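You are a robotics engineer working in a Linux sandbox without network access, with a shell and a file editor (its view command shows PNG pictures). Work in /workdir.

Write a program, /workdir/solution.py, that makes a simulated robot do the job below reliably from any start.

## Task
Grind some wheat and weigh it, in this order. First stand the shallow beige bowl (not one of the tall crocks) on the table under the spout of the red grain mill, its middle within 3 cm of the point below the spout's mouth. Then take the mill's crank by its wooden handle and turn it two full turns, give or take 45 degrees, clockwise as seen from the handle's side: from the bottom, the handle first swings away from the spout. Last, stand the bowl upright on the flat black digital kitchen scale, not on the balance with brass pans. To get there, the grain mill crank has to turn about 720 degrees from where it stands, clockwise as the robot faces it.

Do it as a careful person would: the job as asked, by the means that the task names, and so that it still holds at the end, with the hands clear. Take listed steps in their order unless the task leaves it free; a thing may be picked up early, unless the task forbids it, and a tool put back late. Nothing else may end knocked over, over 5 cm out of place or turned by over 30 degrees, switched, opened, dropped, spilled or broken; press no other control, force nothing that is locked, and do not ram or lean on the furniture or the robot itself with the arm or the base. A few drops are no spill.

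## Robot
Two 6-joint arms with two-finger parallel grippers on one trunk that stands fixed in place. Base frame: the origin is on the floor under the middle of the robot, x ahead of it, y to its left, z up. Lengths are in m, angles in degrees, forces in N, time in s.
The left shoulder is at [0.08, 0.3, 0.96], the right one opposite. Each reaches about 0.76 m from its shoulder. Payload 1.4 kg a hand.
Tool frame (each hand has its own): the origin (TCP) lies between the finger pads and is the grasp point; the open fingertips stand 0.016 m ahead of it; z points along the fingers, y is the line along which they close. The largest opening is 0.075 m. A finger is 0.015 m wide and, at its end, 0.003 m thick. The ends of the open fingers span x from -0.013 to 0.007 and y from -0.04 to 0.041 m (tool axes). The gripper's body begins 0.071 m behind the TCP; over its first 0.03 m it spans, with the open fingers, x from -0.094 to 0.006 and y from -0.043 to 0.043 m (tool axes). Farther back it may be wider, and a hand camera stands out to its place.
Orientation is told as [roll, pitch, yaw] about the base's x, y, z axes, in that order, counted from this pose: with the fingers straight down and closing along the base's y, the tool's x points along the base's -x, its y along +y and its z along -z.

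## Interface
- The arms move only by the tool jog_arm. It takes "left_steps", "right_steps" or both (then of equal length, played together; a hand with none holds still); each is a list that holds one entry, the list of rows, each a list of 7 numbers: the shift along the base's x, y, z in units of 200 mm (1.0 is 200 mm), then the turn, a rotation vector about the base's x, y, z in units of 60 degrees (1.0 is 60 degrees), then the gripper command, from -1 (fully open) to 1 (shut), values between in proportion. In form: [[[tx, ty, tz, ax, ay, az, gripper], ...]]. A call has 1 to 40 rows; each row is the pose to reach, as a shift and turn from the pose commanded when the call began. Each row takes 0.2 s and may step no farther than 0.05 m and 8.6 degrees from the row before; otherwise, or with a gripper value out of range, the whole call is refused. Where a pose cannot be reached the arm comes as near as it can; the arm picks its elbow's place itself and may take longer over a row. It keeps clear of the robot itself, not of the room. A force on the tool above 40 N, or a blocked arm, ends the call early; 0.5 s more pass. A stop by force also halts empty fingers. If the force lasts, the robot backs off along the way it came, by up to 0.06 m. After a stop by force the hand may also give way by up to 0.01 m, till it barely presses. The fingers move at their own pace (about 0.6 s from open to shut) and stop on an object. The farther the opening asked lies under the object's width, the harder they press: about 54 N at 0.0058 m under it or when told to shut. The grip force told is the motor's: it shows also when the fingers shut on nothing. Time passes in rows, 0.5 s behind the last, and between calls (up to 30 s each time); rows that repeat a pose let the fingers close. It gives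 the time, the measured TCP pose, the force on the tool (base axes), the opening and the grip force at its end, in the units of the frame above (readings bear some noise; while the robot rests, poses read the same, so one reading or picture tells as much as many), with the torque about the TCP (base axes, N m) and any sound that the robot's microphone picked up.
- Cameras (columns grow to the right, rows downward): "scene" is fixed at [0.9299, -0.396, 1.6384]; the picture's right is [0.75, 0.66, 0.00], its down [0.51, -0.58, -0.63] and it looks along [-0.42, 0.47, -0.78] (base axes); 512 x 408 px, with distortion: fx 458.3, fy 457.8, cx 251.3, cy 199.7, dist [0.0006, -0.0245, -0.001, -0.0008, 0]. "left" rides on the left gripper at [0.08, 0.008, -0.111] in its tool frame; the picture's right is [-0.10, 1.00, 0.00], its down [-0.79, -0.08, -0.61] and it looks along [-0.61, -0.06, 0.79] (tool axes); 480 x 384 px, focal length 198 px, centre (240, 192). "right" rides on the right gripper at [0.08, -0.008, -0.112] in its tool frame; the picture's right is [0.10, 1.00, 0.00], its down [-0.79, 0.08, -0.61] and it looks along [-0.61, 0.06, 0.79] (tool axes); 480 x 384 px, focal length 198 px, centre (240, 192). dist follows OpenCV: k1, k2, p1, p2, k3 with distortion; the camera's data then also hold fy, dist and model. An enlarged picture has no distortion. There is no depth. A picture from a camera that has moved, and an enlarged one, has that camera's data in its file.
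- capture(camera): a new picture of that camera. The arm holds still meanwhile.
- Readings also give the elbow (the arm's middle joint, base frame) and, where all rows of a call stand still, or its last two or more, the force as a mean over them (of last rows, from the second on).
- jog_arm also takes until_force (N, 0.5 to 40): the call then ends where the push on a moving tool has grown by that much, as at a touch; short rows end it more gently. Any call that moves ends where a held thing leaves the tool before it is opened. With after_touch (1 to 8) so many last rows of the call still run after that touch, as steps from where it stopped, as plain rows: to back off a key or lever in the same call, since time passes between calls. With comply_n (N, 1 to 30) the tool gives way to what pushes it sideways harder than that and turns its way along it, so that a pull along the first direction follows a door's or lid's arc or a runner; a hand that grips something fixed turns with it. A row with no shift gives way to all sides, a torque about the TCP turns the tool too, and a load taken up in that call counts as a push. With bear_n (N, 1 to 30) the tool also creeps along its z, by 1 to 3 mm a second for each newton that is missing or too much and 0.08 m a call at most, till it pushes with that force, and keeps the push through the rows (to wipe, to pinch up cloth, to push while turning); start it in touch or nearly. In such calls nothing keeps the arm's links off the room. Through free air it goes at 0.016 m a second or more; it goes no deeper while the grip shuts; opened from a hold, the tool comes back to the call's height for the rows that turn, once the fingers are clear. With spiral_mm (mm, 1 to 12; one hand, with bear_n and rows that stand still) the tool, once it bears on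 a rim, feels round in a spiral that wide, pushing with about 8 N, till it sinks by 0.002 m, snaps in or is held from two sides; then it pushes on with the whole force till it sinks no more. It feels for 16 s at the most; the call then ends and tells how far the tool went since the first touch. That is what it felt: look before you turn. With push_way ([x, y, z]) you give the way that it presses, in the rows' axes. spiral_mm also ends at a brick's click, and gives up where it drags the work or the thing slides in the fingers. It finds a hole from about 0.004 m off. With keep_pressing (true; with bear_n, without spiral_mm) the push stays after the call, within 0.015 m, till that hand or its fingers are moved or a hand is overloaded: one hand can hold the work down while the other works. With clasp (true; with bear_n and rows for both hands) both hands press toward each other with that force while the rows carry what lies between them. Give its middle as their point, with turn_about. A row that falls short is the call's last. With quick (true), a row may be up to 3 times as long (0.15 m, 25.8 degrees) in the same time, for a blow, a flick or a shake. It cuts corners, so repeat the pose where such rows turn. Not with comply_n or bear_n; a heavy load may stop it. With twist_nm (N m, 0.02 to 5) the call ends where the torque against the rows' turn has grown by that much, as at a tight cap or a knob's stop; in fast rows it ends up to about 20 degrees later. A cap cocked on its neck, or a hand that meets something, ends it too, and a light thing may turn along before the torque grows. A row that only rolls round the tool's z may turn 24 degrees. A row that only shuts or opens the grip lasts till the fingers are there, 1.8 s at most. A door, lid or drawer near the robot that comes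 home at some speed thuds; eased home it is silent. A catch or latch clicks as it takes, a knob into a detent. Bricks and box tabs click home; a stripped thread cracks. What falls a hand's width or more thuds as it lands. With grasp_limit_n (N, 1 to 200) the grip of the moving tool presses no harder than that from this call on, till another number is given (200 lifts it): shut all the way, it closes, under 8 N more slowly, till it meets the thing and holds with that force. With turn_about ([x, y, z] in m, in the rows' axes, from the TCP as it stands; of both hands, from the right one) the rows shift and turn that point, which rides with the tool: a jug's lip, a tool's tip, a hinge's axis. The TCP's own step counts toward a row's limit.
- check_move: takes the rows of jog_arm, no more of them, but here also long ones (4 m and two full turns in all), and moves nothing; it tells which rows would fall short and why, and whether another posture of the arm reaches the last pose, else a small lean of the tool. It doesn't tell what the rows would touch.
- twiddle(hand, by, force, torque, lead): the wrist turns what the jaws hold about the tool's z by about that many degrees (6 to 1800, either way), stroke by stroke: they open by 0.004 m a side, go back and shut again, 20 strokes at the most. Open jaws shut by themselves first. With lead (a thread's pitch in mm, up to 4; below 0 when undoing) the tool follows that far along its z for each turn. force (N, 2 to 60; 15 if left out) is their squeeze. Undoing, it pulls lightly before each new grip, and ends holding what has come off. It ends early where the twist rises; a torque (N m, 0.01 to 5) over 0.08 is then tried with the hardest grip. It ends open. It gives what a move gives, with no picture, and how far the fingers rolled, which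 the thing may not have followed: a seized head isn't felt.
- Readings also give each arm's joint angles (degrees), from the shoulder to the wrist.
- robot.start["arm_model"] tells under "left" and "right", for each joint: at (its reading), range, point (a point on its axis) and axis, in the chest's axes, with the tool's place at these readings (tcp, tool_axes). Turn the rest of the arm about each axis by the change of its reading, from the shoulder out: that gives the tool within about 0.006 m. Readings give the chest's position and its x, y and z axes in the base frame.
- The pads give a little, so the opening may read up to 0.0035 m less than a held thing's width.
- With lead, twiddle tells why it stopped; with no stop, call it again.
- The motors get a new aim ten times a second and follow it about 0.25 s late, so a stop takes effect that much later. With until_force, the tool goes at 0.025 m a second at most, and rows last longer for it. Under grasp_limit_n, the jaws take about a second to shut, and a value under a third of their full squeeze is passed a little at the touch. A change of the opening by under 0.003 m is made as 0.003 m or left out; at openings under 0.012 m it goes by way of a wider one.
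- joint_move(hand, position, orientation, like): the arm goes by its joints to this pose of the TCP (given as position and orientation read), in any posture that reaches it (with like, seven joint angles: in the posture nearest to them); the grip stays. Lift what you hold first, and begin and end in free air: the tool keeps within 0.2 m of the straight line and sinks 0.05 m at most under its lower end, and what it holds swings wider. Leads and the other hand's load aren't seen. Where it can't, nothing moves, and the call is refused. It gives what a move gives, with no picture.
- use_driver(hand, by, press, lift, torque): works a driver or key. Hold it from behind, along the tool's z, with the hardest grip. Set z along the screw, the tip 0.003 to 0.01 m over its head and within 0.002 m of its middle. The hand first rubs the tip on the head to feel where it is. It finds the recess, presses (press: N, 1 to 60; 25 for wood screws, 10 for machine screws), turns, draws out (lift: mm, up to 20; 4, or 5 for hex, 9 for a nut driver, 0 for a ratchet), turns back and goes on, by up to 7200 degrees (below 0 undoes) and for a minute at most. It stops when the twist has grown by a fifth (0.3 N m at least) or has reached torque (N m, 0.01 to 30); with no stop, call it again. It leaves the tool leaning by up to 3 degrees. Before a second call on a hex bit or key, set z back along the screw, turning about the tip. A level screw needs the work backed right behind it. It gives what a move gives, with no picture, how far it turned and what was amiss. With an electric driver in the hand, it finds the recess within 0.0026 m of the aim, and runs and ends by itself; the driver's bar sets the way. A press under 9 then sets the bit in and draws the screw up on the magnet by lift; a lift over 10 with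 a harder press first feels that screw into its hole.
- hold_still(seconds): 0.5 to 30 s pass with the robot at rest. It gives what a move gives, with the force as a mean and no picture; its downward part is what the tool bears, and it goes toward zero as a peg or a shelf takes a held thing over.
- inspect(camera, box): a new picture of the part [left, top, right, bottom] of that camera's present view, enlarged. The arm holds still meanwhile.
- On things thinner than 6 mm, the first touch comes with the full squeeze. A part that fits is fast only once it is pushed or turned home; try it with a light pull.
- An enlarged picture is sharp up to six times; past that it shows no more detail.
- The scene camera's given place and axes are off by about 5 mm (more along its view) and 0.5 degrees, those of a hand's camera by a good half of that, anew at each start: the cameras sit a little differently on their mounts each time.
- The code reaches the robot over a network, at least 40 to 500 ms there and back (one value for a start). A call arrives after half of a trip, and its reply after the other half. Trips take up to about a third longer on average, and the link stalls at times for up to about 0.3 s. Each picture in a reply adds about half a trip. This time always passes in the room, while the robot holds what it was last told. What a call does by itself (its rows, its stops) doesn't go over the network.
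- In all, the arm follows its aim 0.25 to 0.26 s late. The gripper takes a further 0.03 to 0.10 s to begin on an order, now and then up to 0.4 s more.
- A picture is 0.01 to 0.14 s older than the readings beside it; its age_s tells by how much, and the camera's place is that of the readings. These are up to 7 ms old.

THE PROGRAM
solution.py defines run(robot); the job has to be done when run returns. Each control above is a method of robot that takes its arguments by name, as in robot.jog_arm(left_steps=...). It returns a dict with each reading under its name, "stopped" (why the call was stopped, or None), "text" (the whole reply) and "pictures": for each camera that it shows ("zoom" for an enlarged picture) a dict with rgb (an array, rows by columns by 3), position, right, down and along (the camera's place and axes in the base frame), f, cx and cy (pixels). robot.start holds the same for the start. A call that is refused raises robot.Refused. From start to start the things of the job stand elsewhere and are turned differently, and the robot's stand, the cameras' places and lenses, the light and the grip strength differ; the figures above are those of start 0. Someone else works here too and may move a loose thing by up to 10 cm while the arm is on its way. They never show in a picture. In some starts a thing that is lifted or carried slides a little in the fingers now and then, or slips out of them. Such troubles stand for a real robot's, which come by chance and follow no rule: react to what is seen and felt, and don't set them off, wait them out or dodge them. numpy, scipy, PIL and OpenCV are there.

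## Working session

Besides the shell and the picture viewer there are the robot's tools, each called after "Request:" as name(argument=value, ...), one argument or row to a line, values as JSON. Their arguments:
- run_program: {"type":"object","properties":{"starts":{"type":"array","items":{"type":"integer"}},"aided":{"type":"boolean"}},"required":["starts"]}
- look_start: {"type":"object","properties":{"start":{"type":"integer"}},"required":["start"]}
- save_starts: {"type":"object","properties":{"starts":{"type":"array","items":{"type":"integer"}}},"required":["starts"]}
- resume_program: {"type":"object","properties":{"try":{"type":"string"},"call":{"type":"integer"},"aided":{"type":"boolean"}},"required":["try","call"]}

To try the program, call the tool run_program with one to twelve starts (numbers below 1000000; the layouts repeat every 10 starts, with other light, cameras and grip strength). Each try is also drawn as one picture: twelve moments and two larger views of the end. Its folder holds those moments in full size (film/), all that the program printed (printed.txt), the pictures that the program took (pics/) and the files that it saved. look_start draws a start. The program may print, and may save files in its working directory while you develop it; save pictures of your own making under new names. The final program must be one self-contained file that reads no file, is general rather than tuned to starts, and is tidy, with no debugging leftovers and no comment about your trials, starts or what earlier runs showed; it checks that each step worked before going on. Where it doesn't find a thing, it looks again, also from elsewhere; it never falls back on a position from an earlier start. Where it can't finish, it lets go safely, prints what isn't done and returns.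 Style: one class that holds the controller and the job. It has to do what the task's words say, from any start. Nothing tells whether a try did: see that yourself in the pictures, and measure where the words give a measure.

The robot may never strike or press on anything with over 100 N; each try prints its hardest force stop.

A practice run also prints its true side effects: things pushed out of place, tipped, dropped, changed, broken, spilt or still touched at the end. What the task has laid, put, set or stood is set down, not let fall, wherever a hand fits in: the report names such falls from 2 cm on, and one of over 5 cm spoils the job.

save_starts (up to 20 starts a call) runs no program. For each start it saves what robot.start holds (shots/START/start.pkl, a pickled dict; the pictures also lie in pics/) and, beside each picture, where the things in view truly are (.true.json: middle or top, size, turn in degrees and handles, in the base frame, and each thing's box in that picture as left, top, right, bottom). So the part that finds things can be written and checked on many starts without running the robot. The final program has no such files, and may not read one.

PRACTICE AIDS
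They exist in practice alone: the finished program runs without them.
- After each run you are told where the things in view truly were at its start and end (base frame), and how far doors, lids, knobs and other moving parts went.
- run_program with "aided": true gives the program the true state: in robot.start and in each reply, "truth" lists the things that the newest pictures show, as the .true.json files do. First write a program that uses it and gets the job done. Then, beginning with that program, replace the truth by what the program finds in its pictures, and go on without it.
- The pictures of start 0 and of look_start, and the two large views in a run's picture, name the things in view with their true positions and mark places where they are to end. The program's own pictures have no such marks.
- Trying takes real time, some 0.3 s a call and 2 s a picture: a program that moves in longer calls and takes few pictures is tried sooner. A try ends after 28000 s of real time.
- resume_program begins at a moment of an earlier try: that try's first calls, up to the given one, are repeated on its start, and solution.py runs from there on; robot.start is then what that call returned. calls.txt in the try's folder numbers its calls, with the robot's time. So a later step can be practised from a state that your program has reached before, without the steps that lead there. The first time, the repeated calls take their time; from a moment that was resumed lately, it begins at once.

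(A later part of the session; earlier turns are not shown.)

```bash
cd /workdir; cmp solution.py dev/sol.py && echo same; wc -l solution.py; ls dev | head -100; cat dev/t50.py; cat dev/t51.py
```

```text
same
1290 solution.py
__pycache__
bak1
bak10
bak11
bak2
bak3
bak4
bak5
bak6
bak7
bak8
bak9
base.py
base2.py
build.sh
cal.pkl
colours.py
depth.py
dev.sh
e1.py
e2.py
ed.py
fakerobot.py
hov.py
kin.py
lay.py
m8.py
millfit.py
mix.py
mk.sh
mont.py
old_p5.txt
p1_head.py
p2_arm.py
p3_see.py
p4_move.py
p5_job.py
plan.py
prb.sh
probe.py
r1.py
r2.py
replay.py
sol.py
spout.py
spout2.py
t1.py
t10.py
t11.py
t12.py
t13.py
t14.py
t15.py
t16.py
t17.py
t18.py
t19.py
t2.py
t20.py
t21.py
t22.py
t23.py
t24.py
t25.py
t26.py
t27.py
t28.py
t29.py
t3.py
t30.py
t31.py
t32.py
t33.py
t34.py
t35.py
t36.py
t37.py
t38.py
t39.py
t4.py
t40.py
t41.py
t42.py
t43.py
t44.py
t45.py
t46.py
t47.py
t48.py
t49.py
t5.py
t50.py
t51.py
t6.py
t7.py
t8.py
t9.py
tri.py
var.sh
view.py
# false finds: paint the thing over with the table's colour and search; old against new guesses
import sys,pickle,types,importlib.util,cv2
import numpy as np
def mod(path):
    sp=importlib.util.spec_from_file_location('m',path);m=importlib.util.module_from_spec(sp);sp.loader.exec_module(m);return m
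m=mod('sol.py');S=pickle.load(open('/tmp/scenes.pkl','rb'))
starts={l:pickle.load(open(f'/workdir/shots/{l}/start.pkl','rb')) for l in range(10)};bad=[];n=0
for s in [s for s in S if True]:
    d=S[s];j=m.GrindAndWeigh(types.SimpleNamespace(start=starts[s%10]));pic=d['pic'];n+=1
    for name,surf in (('bowl',m.BOWL_SURFACE),('scale',m.SCALE_SURFACE)):
        j.things={'mill':d['mill']};mask=np.zeros(pic['rgb'].shape[:2],np.uint8);j.paint(mask,j.project(pic,m.carried(d[name],surf)),1)
        rgb=cv2.inpaint(pic['rgb'],cv2.dilate(mask,np.ones((17,17))),3,cv2.INPAINT_TELEA)
        if j.spot(j.prepared(dict(pic,rgb=rgb),j.colour_cast(pic)),name): bad.append((s,name,j.things[name][:3,3].round(2)))
print(n,bad)
import sys,pickle,types,importlib.util,cv2
import numpy as np
from PIL import Image
def mod(path):
    sp=importlib.util.spec_from_file_location('m',path);m=importlib.util.module_from_spec(sp);sp.loader.exec_module(m);return m
m=mod('sol.py');old=mod('bak10/sol.py');S=pickle.load(open('/tmp/scenes.pkl','rb'));DEG=m.DEG
starts={l:pickle.load(open(f'/workdir/shots/{l}/start.pkl','rb')) for l in range(10)};ims=[]
for s in (504,519,524,528,539,564):
    d=S[s];j=m.GrindAndWeigh(types.SimpleNamespace(start=starts[s%10]));pic=d['pic']
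    j.things={'mill':d['mill']};mask=np.zeros(pic['rgb'].shape[:2],np.uint8);j.paint(mask,j.project(pic,m.carried(d['bowl'],m.BOWL_SURFACE)),1)
    rgb=cv2.inpaint(pic['rgb'],cv2.dilate(mask,np.ones((17,17))),3,cv2.INPAINT_TELEA);p=j.prepared(dict(pic,rgb=rgb),j.colour_cast(pic))
    o=old.GrindAndWeigh(types.SimpleNamespace(start=starts[s%10]));o.things={'mill':d['mill']};print(s,'old finds:',o.spot(p,'bowl'))
    im=cv2.resize(rgb,None,fx=3,fy=3,interpolation=cv2.INTER_CUBIC)
    for tilt in (.5*DEG,12*DEG):
        for k,g in enumerate(j.guesses(p,'bowl')):
            mm,st=j.fit(p,'bowl',g,np.array([.02,.02,.015,tilt,tilt,10*DEG,2*DEG]));f=m.stepped(g,st);c=j.colour_score(p,'bowl',f)
            if mm>.7 and c>.15 and abs(st[2])<.05:
                print(f'   search {tilt/DEG:.0f} guess {k} match {mm:.2f} colour {c:.2f} rise {st[2]*1e3:.0f} tilt {np.arccos(f[2,2])/DEG:.0f} share {j.outline(p,"bowl",f,0)[-1]:.2f}');T=f
    for q in j.outline(p,'bowl',T,0)[1]: cv2.circle(im,tuple(int(v) for v in (q+.5)*3),1,(0,255,0),-1)
    c=np.clip((j.project(p,T[:3,3])*3).astype(int),125,np.array(im.shape[1::-1])-125);ims.append(im[c[1]-125:c[1]+125,c[0]-125:c[0]+125])
Image.fromarray(np.hstack(ims)).save('/workdir/pics/o5.png')
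```

```bash
cd /workdir; cat solution.py | sed -n 1,420p
```

```text
"""Grind wheat and weigh it: bowl under the spout, two turns of the crank, bowl onto the scale.

Poses are 4 x 4 matrices, lengths metres, angles radians. Things are found by fitting their
outlines to the scene camera's picture. Before each grip the same fit in the hand's own camera
tells how far the hand truly is from where it is read.
"""
import cv2
import numpy as np
from scipy.optimize import least_squares
from scipy.sparse.csgraph import dijkstra
from scipy.spatial.distance import cdist
from scipy.spatial.transform import Rotation

DEG = np.pi / 180
AHEAD, LEFT, UP = np.eye(3)
SIDES = {"left": 1, "right": -1}
OTHER = {"left": "right", "right": "left"}
ROW_UNITS = np.repeat([0.2, 60 * DEG], 3)
FINGERS_DOWN = np.diag([-1.0, 1.0, -1.0])

# The arms.
SHOULDER_JOINT = np.array([0.06, 0.3, 0.96])
UPPER_ARM, FOREARM, WRIST, HAND, TCP_OFFSET = 0.264, 0.2522, 0.074, 0.1664, 0.0438
ELBOW_STRAIGHT = 13.77 * DEG
JOINT_LOW = np.array([-148, -88, 2, -88, 8, -118]) * DEG
JOINT_HIGH = np.array([148, 118, 175, 88, 172, 118]) * DEG
JOINT_FRICTION = np.array([0.15, 0.55, 0.35, 0.3, 0.2, 0.2]) * DEG
JOINT_LEVER = np.array([0.55, 0.55, 0.45, 0.25, 0.2, 0.12])
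PARKING = np.array([(-swing, lift, 75 - lift, 65, 90, 0)
                    for swing in (10, 35, 60, 85) for lift in (-30, -55)]) * DEG
LOOKOUTS = np.array([(swing, -20, 100, 84, 90, 0) for swing in (10, -25, 45)]) * DEG
WIDE_OPEN = 0.075
FINGER = np.array([(0.006, 0, 0.016), (-0.004, 0.003, 0.016), (0.002, 0, -0.07),
                   (-0.094, 0, -0.055), (0.002, 0.026, -0.052), (-0.094, 0.026, -0.055)])
PALM = np.array([(x, y, z) for x in (0, -0.094) for y in (-0.044, 0.044) for z in (-0.068, -0.11)])

# Round parts are cones: (one end, other end, their radii, which end circles show as edges).
# The mill's frame: origin on the crank's axle, x along it over the table, z up.
TABLE_HEIGHT, TABLE_DEPTH, CLUTTER_HEIGHT = 0.84, 0.6, 0.16
AXLE_HEIGHT = 0.2
MILL_CAP = ((0.109, 0, 0), (0.117, 0, 0), (0.037, 0.037), (1, 1))
HOPPER = ((0.06, 0, 0.025), (0.06, 0, 0.1255), (0.033, 0.0603), (0, 1))
MILL_CLAMP = [((0.017, -0.029, -0.2), (0.082, 0.029, -0.191)),
              ((0.004, -0.0135, -0.285), (0.0145, 0.0135, -0.189))]
MILL = [((-0.002, 0, 0), (0.109, 0, 0), (0.0325, 0.0325), (1, 0)), MILL_CAP,
        ((-0.024, 0, 0), (-0.002, 0, 0), (0.0085, 0.0085), (1, 0)), HOPPER,
        ((0.088, -0.0196, -0.009), (0.12, -0.09, -0.03), (0.012, 0.012), (0, 0)),
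        ((0.12, -0.09, -0.03), (0.144, -0.119, -0.06), (0.012, 0.012), (0, 1)),
        ((0.045, 0, -0.19), (0.0467, 0, -0.12), (0.014, 0.014), (0, 0)),
        ((0.0467, 0, -0.12), (0.058, 0, -0.025), (0.014, 0.014), (0, 0))]
CRANK = [((-0.0814, 0, -0.12), (-0.0732, 0, -0.12), (0.0082, 0.013), (1, 1)),
         ((-0.0732, 0, -0.12), (-0.0378, 0, -0.12), (0.013, 0.012), (0, 0)),
         ((-0.0378, 0, -0.12), (-0.0186, 0, -0.12), (0.012, 0.0057), (0, 0)),
         ((-0.015, 0, 0), (-0.015, -0.016, -0.04), (0.0045, 0.0045), (0, 0)),
         ((-0.015, -0.016, -0.04), (-0.015, 0.016, -0.079), (0.0045, 0.0045), (0, 0)),
         ((-0.015, 0.016, -0.079), (-0.015, 0, -0.12), (0.0045, 0.0045), (0, 0))]
HANDLE = np.array([-0.056, 0, -0.12])

# The bowl's and the scale's frames stand on the table; the scale's x points to its display.
BOWL_RADIUS, BOWL_HEIGHT, WALL_LEAN = 0.075, 0.061, 15 * DEG
BOWL_PROFILE = [(0.041, 0), (0.054, 0.01), (0.0635, 0.022), (0.0695, 0.04), (BOWL_RADIUS, 0.06)]
BOWL_BULK = [((0, 0, 0), (0, 0, BOWL_HEIGHT), (0.058, BOWL_RADIUS), (0, 0))]
SCALE_CORNER = np.array([0.11, 0.085, 0.018])

# The bowl's goals: where it is to stand in the frame of the mill or the scale, and how exactly.
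PLACES = {"mill": np.array([0.152, -0.125, -AXLE_HEIGHT]), "scale": np.array([-0.016, 0, 0.018])}
TOLERANCES = {"mill": 0.013, "scale": 0.019}

# Boxes to keep out of: the robot's own, and in the mill's frame the table, whatever stands at
# the back of it, and whatever adjoins its end.
TRUNK = [((-0.07, -0.45, 0), (0.16, 0.45, 0.86)), ((-0.07, -0.025, 0), (-0.02, 0.025, 2))]
SHOULDER = [((0.06, 0.3, 0.86), (0.06, 0.3, 1.0), (0.09, 0.062), (0, 0))]
PARKED_ARM = ((0, 0.13, 0.86), (0.14, 0.6, 1.3))
TABLE = ((0.015, -3, -2), (2, 0.07, -AXLE_HEIGHT))
SURROUNDINGS = [((0.49, -3, -2), (2, 3, 0.05)), ((0.15, 0.1, -2), (2, 3, 0.3))]


def unit(vector):
    return vector / np.maximum(np.linalg.norm(vector, axis=-1, keepdims=True), 1e-12)


def shifted(vector):
    """Pose(s) that shift by the vector(s)."""
    vector = np.asarray(vector, float)
    pose = np.tile(np.eye(4), vector.shape[:-1] + (1, 1))
    pose[..., :3, 3] = vector
    return pose


def turned(axis, angle=1.0):
    """Pose(s) that turn about the axis by the angle(s), times the axis' length."""
    vector = np.multiply.outer(angle, np.asarray(axis, float))
    pose = shifted(0 * vector)
    matrices = Rotation.from_rotvec(vector.reshape(-1, 3)).as_matrix()
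    pose[..., :3, :3] = matrices.reshape(vector.shape + (3,))
    return pose


def carried(pose, points):
    """Points given in the pose's frame, in the frame around it."""
    return points @ np.swapaxes(pose[..., :3, :3], -1, -2) + (
        pose[..., None, :3, 3] if pose.ndim > 2 else pose[:3, 3])


def local(pose, points):
    """Points in the pose's own frame."""
    return (points - pose[:3, 3]) @ pose[:3, :3]


def difference(start, end):
    """The shift and the rotation vector, in base axes, from one pose to another."""
    turn = Rotation.from_matrix(end[:3, :3] @ start[:3, :3].T).as_rotvec()
    return np.r_[end[:3, 3] - start[:3, 3], turn]


def stepped(pose, step, about=None):
    """The pose shifted by step[:3] and turned by step[3:] about a point (else its origin)."""
    about = pose[:3, 3] if about is None else about
    return shifted(about + step[:3]) @ turned(step[3:6]) @ shifted(-about) @ pose


def ramp(value, zero, one):
    return np.clip((value - zero) / (one - zero), 0, 1)


def ring(radius, height, count):
    angle = np.linspace(0, 2 * np.pi, count, endpoint=False)
    return np.column_stack([radius * np.cos(angle), radius * np.sin(angle), np.full(count, height)])


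def box_gap(points, low, high):
    """Signed distance of points from a box."""
    beyond = np.maximum(np.asarray(low) - points, points - np.asarray(high))
    return np.linalg.norm(np.maximum(beyond, 0), axis=-1) + np.minimum(beyond.max(-1), 0)


def cone_gap(points, cones):
    """Signed distance of points from the nearest of some cones."""
    gap = np.full(points.shape[:-1], np.inf)
    for start, end, radii, _ in cones:
        axis = np.subtract(end, start)
        length = np.linalg.norm(axis)
        offset = points - start
        along = offset @ (axis / length)
        across = np.sqrt(np.maximum((offset * offset).sum(-1) - along * along, 0))
        side = across - np.interp(along, [0, length], radii)
        cap = np.maximum(-along, along - length)
        gap = np.minimum(gap, np.minimum(np.maximum(side, cap), 0)
                         + np.hypot(np.maximum(side, 0), np.maximum(cap, 0)))
    return gap


def shadowed(points, eye, centres, radii):
    """Which points lie behind any of the balls, seen from the eye."""
    offset = centres - points[:, None]
    along = np.einsum("pbk,pk->pb", offset, unit(eye - points))
    return ((along > 0) & (along < np.linalg.norm(eye - points, axis=1)[:, None])
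            & ((offset ** 2).sum(2) - along ** 2 < radii ** 2)).any(1)


def corners(low, high):
    return np.array(np.meshgrid(*zip(low, high))).reshape(3, -1).T


def cone_points(cone):
    """Points round both ends of a cone."""
    axis = unit(np.subtract(cone[1], cone[0]))
    aside = unit(np.cross(axis, LEFT))
    out = ring(1, 0, 10) @ np.array([aside, np.cross(axis, aside), axis])
    return np.concatenate([end + radius * out for end, radius in zip(cone[:2], cone[2])])


def placed(pose, cones):
    return [(*carried(pose, np.array(cone[:2], float)), *cone[2:]) for cone in cones]


BOWL_SURFACE = np.concatenate([ring(radius, height, 72) for radius, height in BOWL_PROFILE])
SCALE_SURFACE = np.concatenate([corner + ring(0.012, 0, 16) for corner in corners(
    (0.014, 0.014, 0) - SCALE_CORNER * [1, 1, -0.2], SCALE_CORNER - (0.014, 0.014, 0.001))])
SCALE_DISPLAY = ring(0.009, 0.018, 8) + [0.086, -0.004, 0]

# Points that have each thing's colour, and points around it that don't.
SQUARE = ring(1, 0, 24) / abs(ring(1, 0, 24)).max(1, keepdims=True)
PROBES = {
    "mill": (np.concatenate([np.linspace(*MILL[k][:2], 4) for k in (0, 4, 5, 6, 7)]),
             np.r_[ring(0.03, 0.1, 4), ring(0.11, 0.03, 8), ring(0.08, -0.14, 8)] + 0.055 * AHEAD),
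    "bowl": (np.r_[ring(0.03, BOWL_HEIGHT, 8), ring(0.062, BOWL_HEIGHT, 16)],
             ring(0.092, BOWL_HEIGHT, 24)),
    "scale": (np.r_[0.5 * SQUARE[::3], SQUARE] * (SCALE_CORNER - 0.015) + 0.015 * UP,
              SQUARE * (SCALE_CORNER + 0.02) + 0.01 * UP)}
TABLE_TOP = np.mgrid[0.06:0.4:0.02, -0.7:0:0.02, -AXLE_HEIGHT:0].reshape(3, -1).T
WOOD_TINT = np.array([0.33, 0, -0.43])

# Pinches of the bowl's wall. They differ in the place round the rim, in style (which finger is
# inside, how far the hand leans along the wall) and in tipping: a hand that has to stretch out
# flatter than the wall stands tips the bowl as the fingers shut, and rights it on the way.
PINCH_OPENING, PINCH_HEIGHT, CARRYING_HEIGHT, DROOP = 0.05, 0.054, 0.04, 0.025
PINCH_GRID = (10, 14, 72)
PINCH_STEPS = np.indices(PINCH_GRID).reshape(3, -1)
TIPPINGS, STYLES, RIM_PLACES = PINCH_STEPS[0] * 7 * DEG, PINCH_STEPS[1], PINCH_STEPS[2] * 5 * DEG
PINCHES = (turned(UP, RIM_PLACES) @ shifted([BOWL_RADIUS - 0.002, 0, BOWL_HEIGHT])
           @ turned(LEFT, WALL_LEAN + TIPPINGS)
           @ shifted(np.outer(0.015 * np.sin(TIPPINGS), AHEAD) - 0.008 * UP)
           @ turned(unit(AHEAD + LEFT), np.pi) @ turned(UP, STYLES // 7 * np.pi)
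           @ turned(LEFT, -(5 + STYLES % 7 * 10) * DEG) @ shifted(0.005 * AHEAD))
PINCHES_ALOFT = shifted(np.outer(-CARRYING_HEIGHT * ramp(TIPPINGS, 0, 42 * DEG), UP)) @ PINCHES
TIPPING_EASE = np.where(TIPPINGS > 0, 0.9 - TIPPINGS / (140 * DEG), 1)
# The bowl is round, so the hand may swivel it as it goes: which pinches may follow on which.
PINCH_CHANGES = np.array([(-righting, 0, swivel)
                          for righting in (0, 1) for swivel in (0, 1, -1, 2, -2)])
NEXT_PINCHES = np.ravel_multi_index(PINCH_STEPS[:, None] + PINCH_CHANGES.T[..., None], PINCH_GRID,
                                    mode=("clip", "clip", "wrap"))
# How the joints of a stretched arm give under the bowl, and the steps of a tipping pinch:
# the opening, and how many times that sag the arm bears down with.
JOINT_SAG = np.array([0, 1.4, 0.9, 5.5, 0, 0]) * DEG
TIPPING_IN = ((0.048, 0.9), (0.04, 1.2), (0.032, 1.2), (0.024, 1.2), (0.017, 1), (0.011, 0.5),
              (0, -0.4))


def off_the_rim(poses, part=1.0):
    """Poses on the way to and from pinches: back along the middle line of the three-cornered
    fingers, and higher up the flatter the hand lies."""
    back = turned(LEFT, 22 * DEG) @ shifted(-0.08 * part * UP) @ turned(LEFT, -22 * DEG)
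    rise = 0.03 * part * ramp(abs(poses[..., 2, 1]), 0.5, 0.95)
    return shifted(np.multiply.outer(rise, UP)) @ poses @ back


# Grips of the crank's handle from its free end, with the crank at the bottom.
HANDLE_IN_HAND = np.array([-0.012, 0, -0.01])
HANDLE_GRIPS = np.array([shifted(HANDLE) @ turned(AHEAD, roll * DEG)
                         @ turned(LEFT, (90 + lean) * DEG) @ shifted(-HANDLE_IN_HAND)
                         for roll in range(0, 360, 10) for lean in range(-20, 41, 10)])
HANDLE_LEANS = abs(np.arcsin(HANDLE_GRIPS[:, 0, 0]) / DEG + 20)
BACKED_OFF = shifted(-0.07 * UP)
FULL_TURNS = 720 * DEG


class GrindAndWeigh:
    """Finds the things, plans the arms' ways and does the job."""

    def __init__(self, robot):
        self.robot = robot
        self.reading = robot.start
        self.aim = {hand: self.read_pose(hand) for hand in SIDES}
        self.opening = dict.fromkeys(SIDES, WIDE_OPEN)
        self.error = dict.fromkeys(SIDES, (np.eye(4), np.eye(4)))
        self.lead = dict.fromkeys(SIDES, np.zeros(6))
        self.things = {}
        self.scene_shift, self.scene_cast = np.zeros((2, 3))
        self.crank_angle = 0.0
        self.beyond_scale = []
        self.disliked_grips = {hand: 0.003 * HANDLE_LEANS for hand in SIDES}
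        self.parked, self.looked = set(), set()
        self.random = np.random.default_rng(0)

    # ------------------------------------------------------------------ the arms' geometry

    @staticmethod
    def forward(hand, joints):
        """The tool's pose, and shoulder, elbow, the two wrist joints and the wrist motor."""
        side = SIDES[hand]
        swing, lift, elbow, pitch, bend, roll = np.moveaxis(joints[..., None], -2, 0)
        out = AHEAD * np.cos(swing) - side * LEFT * np.sin(swing)

        def leaning(angle):
            return out * np.sin(angle) + UP * np.cos(angle)

        shoulder = SHOULDER_JOINT * [1, side, 1] + 0.02 * out
        middle = shoulder + UPPER_ARM * leaning(lift)
        wrist = middle + FOREARM * leaning(lift + elbow - ELBOW_STRAIGHT)
        link, below = leaning(lift + elbow + pitch), leaning(lift + elbow + pitch + np.pi / 2)
        knuckle = wrist + WRIST * link
        z = link * np.sin(bend) - side * np.cross(UP, out) * np.cos(bend)
        x = below * np.cos(roll) - side * np.cross(z, below) * np.sin(roll)
        pose = shifted(knuckle + HAND * z + TCP_OFFSET * x)
        pose[..., :3, :3] = np.stack([x, np.cross(z, x), z], -1)
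        return pose, (shoulder, middle, wrist, knuckle, knuckle - 0.06 * below)

    @staticmethod
    def inverse(hand, pose):
        """The joint angles for tool pose(s), and how much reach is left over."""
        side = SIDES[hand]
        x, z = pose[..., :3, 0], pose[..., :3, 2]
        knuckle = pose[..., :3, 3] - HAND * z - TCP_OFFSET * x - SHOULDER_JOINT * [1, side, 1]
        out = unit(knuckle * [1, 1, 0])
        lean = (np.arctan2((z * out).sum(-1), z[..., 2]) + np.pi / 2) % (2 * np.pi) - np.pi / 2
        far = (knuckle * out).sum(-1) - 0.02 - WRIST * np.sin(lean)
        high = knuckle[..., 2] - WRIST * np.cos(lean)
        span = np.hypot(far, high)
        fold = np.arccos(np.clip((span ** 2 - UPPER_ARM ** 2 - FOREARM ** 2)
                                 / (2 * UPPER_ARM * FOREARM), -1, np.cos(4 * DEG)))
        lift = np.arctan2(far, high) - np.arctan2(FOREARM * np.sin(fold),
                                                  UPPER_ARM + FOREARM * np.cos(fold))
        below = out * np.cos(lean)[..., None] - UP * np.sin(lean)[..., None]
        joints = [-side * np.arctan2(out[..., 1], out[..., 0]), lift, fold + ELBOW_STRAIGHT,
                  lean - lift - fold - ELBOW_STRAIGHT,
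                  np.arccos(np.clip(-side * (z * np.cross(UP, out)).sum(-1), -1, 1)),
                  -side * np.arctan2((x * np.cross(z, below)).sum(-1), (x * below).sum(-1))]
        return np.stack(joints, -1), UPPER_ARM + FOREARM - span

    def read_pose(self, hand):
        pose = shifted(self.reading[hand + "_position"])
        turn = Rotation.from_euler("xyz", self.reading[hand + "_orientation"], degrees=True)
        pose[:3, :3] = turn.as_matrix() @ FINGERS_DOWN
        return pose

    def read_joints(self, hand):
        return np.delete(self.reading[hand + "_joint angles"], 2) * DEG

    def truly(self, hand, read):
        """Where the hand is among the things when it is read at this pose."""
        shift, turn = self.error[hand]
        return shift @ read @ turn

    def as_read(self, hand, true):
        shift, turn = self.error[hand]
        return np.linalg.inv(shift) @ true @ turn.T

    def balls(self, hand, joints, opening):
        """Centres and radii of balls that cover the arm; the last nine are its links."""
        pose, (shoulder, elbow, wrist, knuckle, motor) = self.forward(hand, joints)
        tool = [(-0.044, 0, z, 0.031) for z in (-0.1, -0.135, -0.17)]
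        tool += [(x, y, -0.068, 0.016) for x in (-0.082, -0.044, -0.006) for y in (-0.03, 0, 0.03)]
        tool += [(0.085, 0, -0.115, 0.018), (0.045, 0, -0.12, 0.01), (0.01, 0, -0.12, 0.01),
                 (-0.082, 0, -0.09, 0.016)]
        finger = [(x, 0.018, -0.049, 0.011) for x in (-0.086, -0.058, -0.03, -0.002)]
        finger += [(-0.035, 0.008, -0.024, 0.008), (0, 0.008, -0.02, 0.008),
                   (-0.014, 0.003, -0.002, 0.005), (0.002, 0.001, 0.011, 0.006)]
        tool += [(x, s * (y + opening / 2), z, r) for x, y, z, r in finger for s in (1, -1)]
        tool = np.array(tool)
        links = [motor, (wrist + motor) / 2, wrist, shoulder + 0.7 * (elbow - shoulder)]
        links += [elbow + (wrist - elbow) * part for part in (0, 0.2, 0.4, 0.6, 0.8)]
        centres = [carried(self.truly(hand, pose), tool[:, :3]),
                   np.stack(links, -2) + self.error[hand][0][:3, 3]]
        radii = np.r_[tool[:, 3], 0.038, 0.035, 0.04, 0.035, 0.05, 0.045, 0.04, 0.035, 0.035]
        return np.concatenate(centres, -2), radii

    def present_balls(self, hand):
        return self.balls(hand, self.read_joints(hand), self.opening[hand])

    # ------------------------------------------------------------------ seeing

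    @staticmethod
    def project(picture, points):
        """Pixels of points in the base frame; those behind the camera land far outside."""
        ray = points - picture["position"]
        depth = np.maximum(ray @ picture["along"], 1e-3)
        x, y = ray @ picture["right"] / depth, ray @ picture["down"] / depth
        k1, k2, p1, p2, k3 = picture.get("dist", np.zeros(5))
        square = np.minimum(x * x + y * y, 1)
        gain = 1 + square * (k1 + square * (k2 + square * k3))
        u = x * gain + 2 * p1 * x * y + p2 * (square + 2 * x * x)
        v = y * gain + 2 * p2 * x * y + p1 * (square + 2 * y * y)
        pixels = np.stack([picture["cx"] + picture["f"] * u,
                           picture["cy"] + picture.get("fy", picture["f"]) * v], -1)
        return np.where(depth[..., None] > 0.02, np.clip(pixels, -1e4, 1e4), -1e4)

    @staticmethod
    def sample(plane, pixels):
        """A picture's values at pixels, zero outside it."""
        flat = pixels.reshape(-1, 2).astype(np.float32)
        grid = np.resize(flat, (len(flat) // 512 + 1, 512, 2))
        values = cv2.remap(plane, grid, None, cv2.INTER_LINEAR)
        values = values.reshape((-1,) + plane.shape[2:])[:len(flat)]
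        return values.reshape(pixels.shape[:-1] + plane.shape[2:])

    @staticmethod
    def prepared(picture, cast=0.0):
        """The picture with planes for finding edges, and with maps of the things' colours."""
        rgb = cv2.GaussianBlur(np.asarray(picture["rgb"], np.float32), (0, 0), 1.0)
        red, green, blue = np.moveaxis(np.log(rgb + 8) - np.float32(cast), 2, 0)
        redness, yellowness, light = red - green, green - blue, (red + green + blue) / 3
        return dict(picture, planes=np.dstack([0.4 * light, 1.5 * redness, yellowness]),
                    mill=ramp(redness - yellowness, 0.05, 0.3),
                    bowl=(ramp(redness, 0.33, 0.22) * ramp(yellowness, 0.2, 0.3)
                          * ramp(yellowness, 0.7, 0.55)),
                    scale=ramp(redness + yellowness, 0.62, 0.42) * ramp(light, 5.0, 4.65),
                    brass=ramp(yellowness - redness, 0.35, 0.55))

    def picture(self, camera):
        """A new picture, with the camera put where it is believed to be."""
        picture = self.robot.capture(camera=camera)["pictures"][camera]
        picture = self.prepared(picture, self.scene_cast * (camera == "scene"))
        if camera == "scene":
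            return dict(picture, position=picture["position"] + self.scene_shift)
        change = self.whereabouts(camera) @ np.linalg.inv(self.read_pose(camera))
        axes = {name: change[:3, :3] @ picture[name] for name in ("right", "down", "along")}
        picture.update(axes, position=carried(change, picture["position"]), hand=camera)
        return dict(picture, gripper=self.gripper_mask(picture, camera, self.whereabouts(camera)))

    def colour_cast(self, picture):
        """How a picture's colours are tinted, going by the wood of the table."""
        pixels = self.project(picture, carried(self.things["mill"], TABLE_TOP))
        wood = self.sample(picture["rgb"], pixels)
        wood = np.log(wood[wood.any(1)] + 8.0)
        return np.median(wood - wood[:, 1:2], 0) - WOOD_TINT if len(wood) else np.zeros(3)

    def gripper_mask(self, picture, hand, pose):
        """Where a hand's camera sees its own gripper."""
        finger = FINGER + self.reading[hand + "_grip_width"] / 2 * LEFT
        mask = np.zeros(picture["rgb"].shape[:2], np.float32)
        for part in (PALM, finger, finger * [1, -1, 1]):
            self.paint(mask, self.project(picture, carried(pose, part)), 1)
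        return cv2.dilate(mask, np.ones((9, 9)))

    @staticmethod
    def paint(canvas, pixels, value):
        cv2.fillConvexPoly(canvas, cv2.convexHull(np.round(pixels).astype(np.int32)), value)

    @staticmethod
    def cone_outline(cones, eye, spacing):
        """Points on the cones' edges as seen from the eye, the edges' ways, and ways outward."""
        parts = []
        for start, end, radii, circles in cones:
            ends = np.array([start, end], float)
            length = np.linalg.norm(ends[1] - ends[0])
            axis = (ends[1] - ends[0]) / length
            along = (eye - ends[0]) @ axis
            toward = eye - ends[0] - along * axis
            cosine = (radii[0] + (radii[1] - radii[0]) * along / length) / np.linalg.norm(toward)
```

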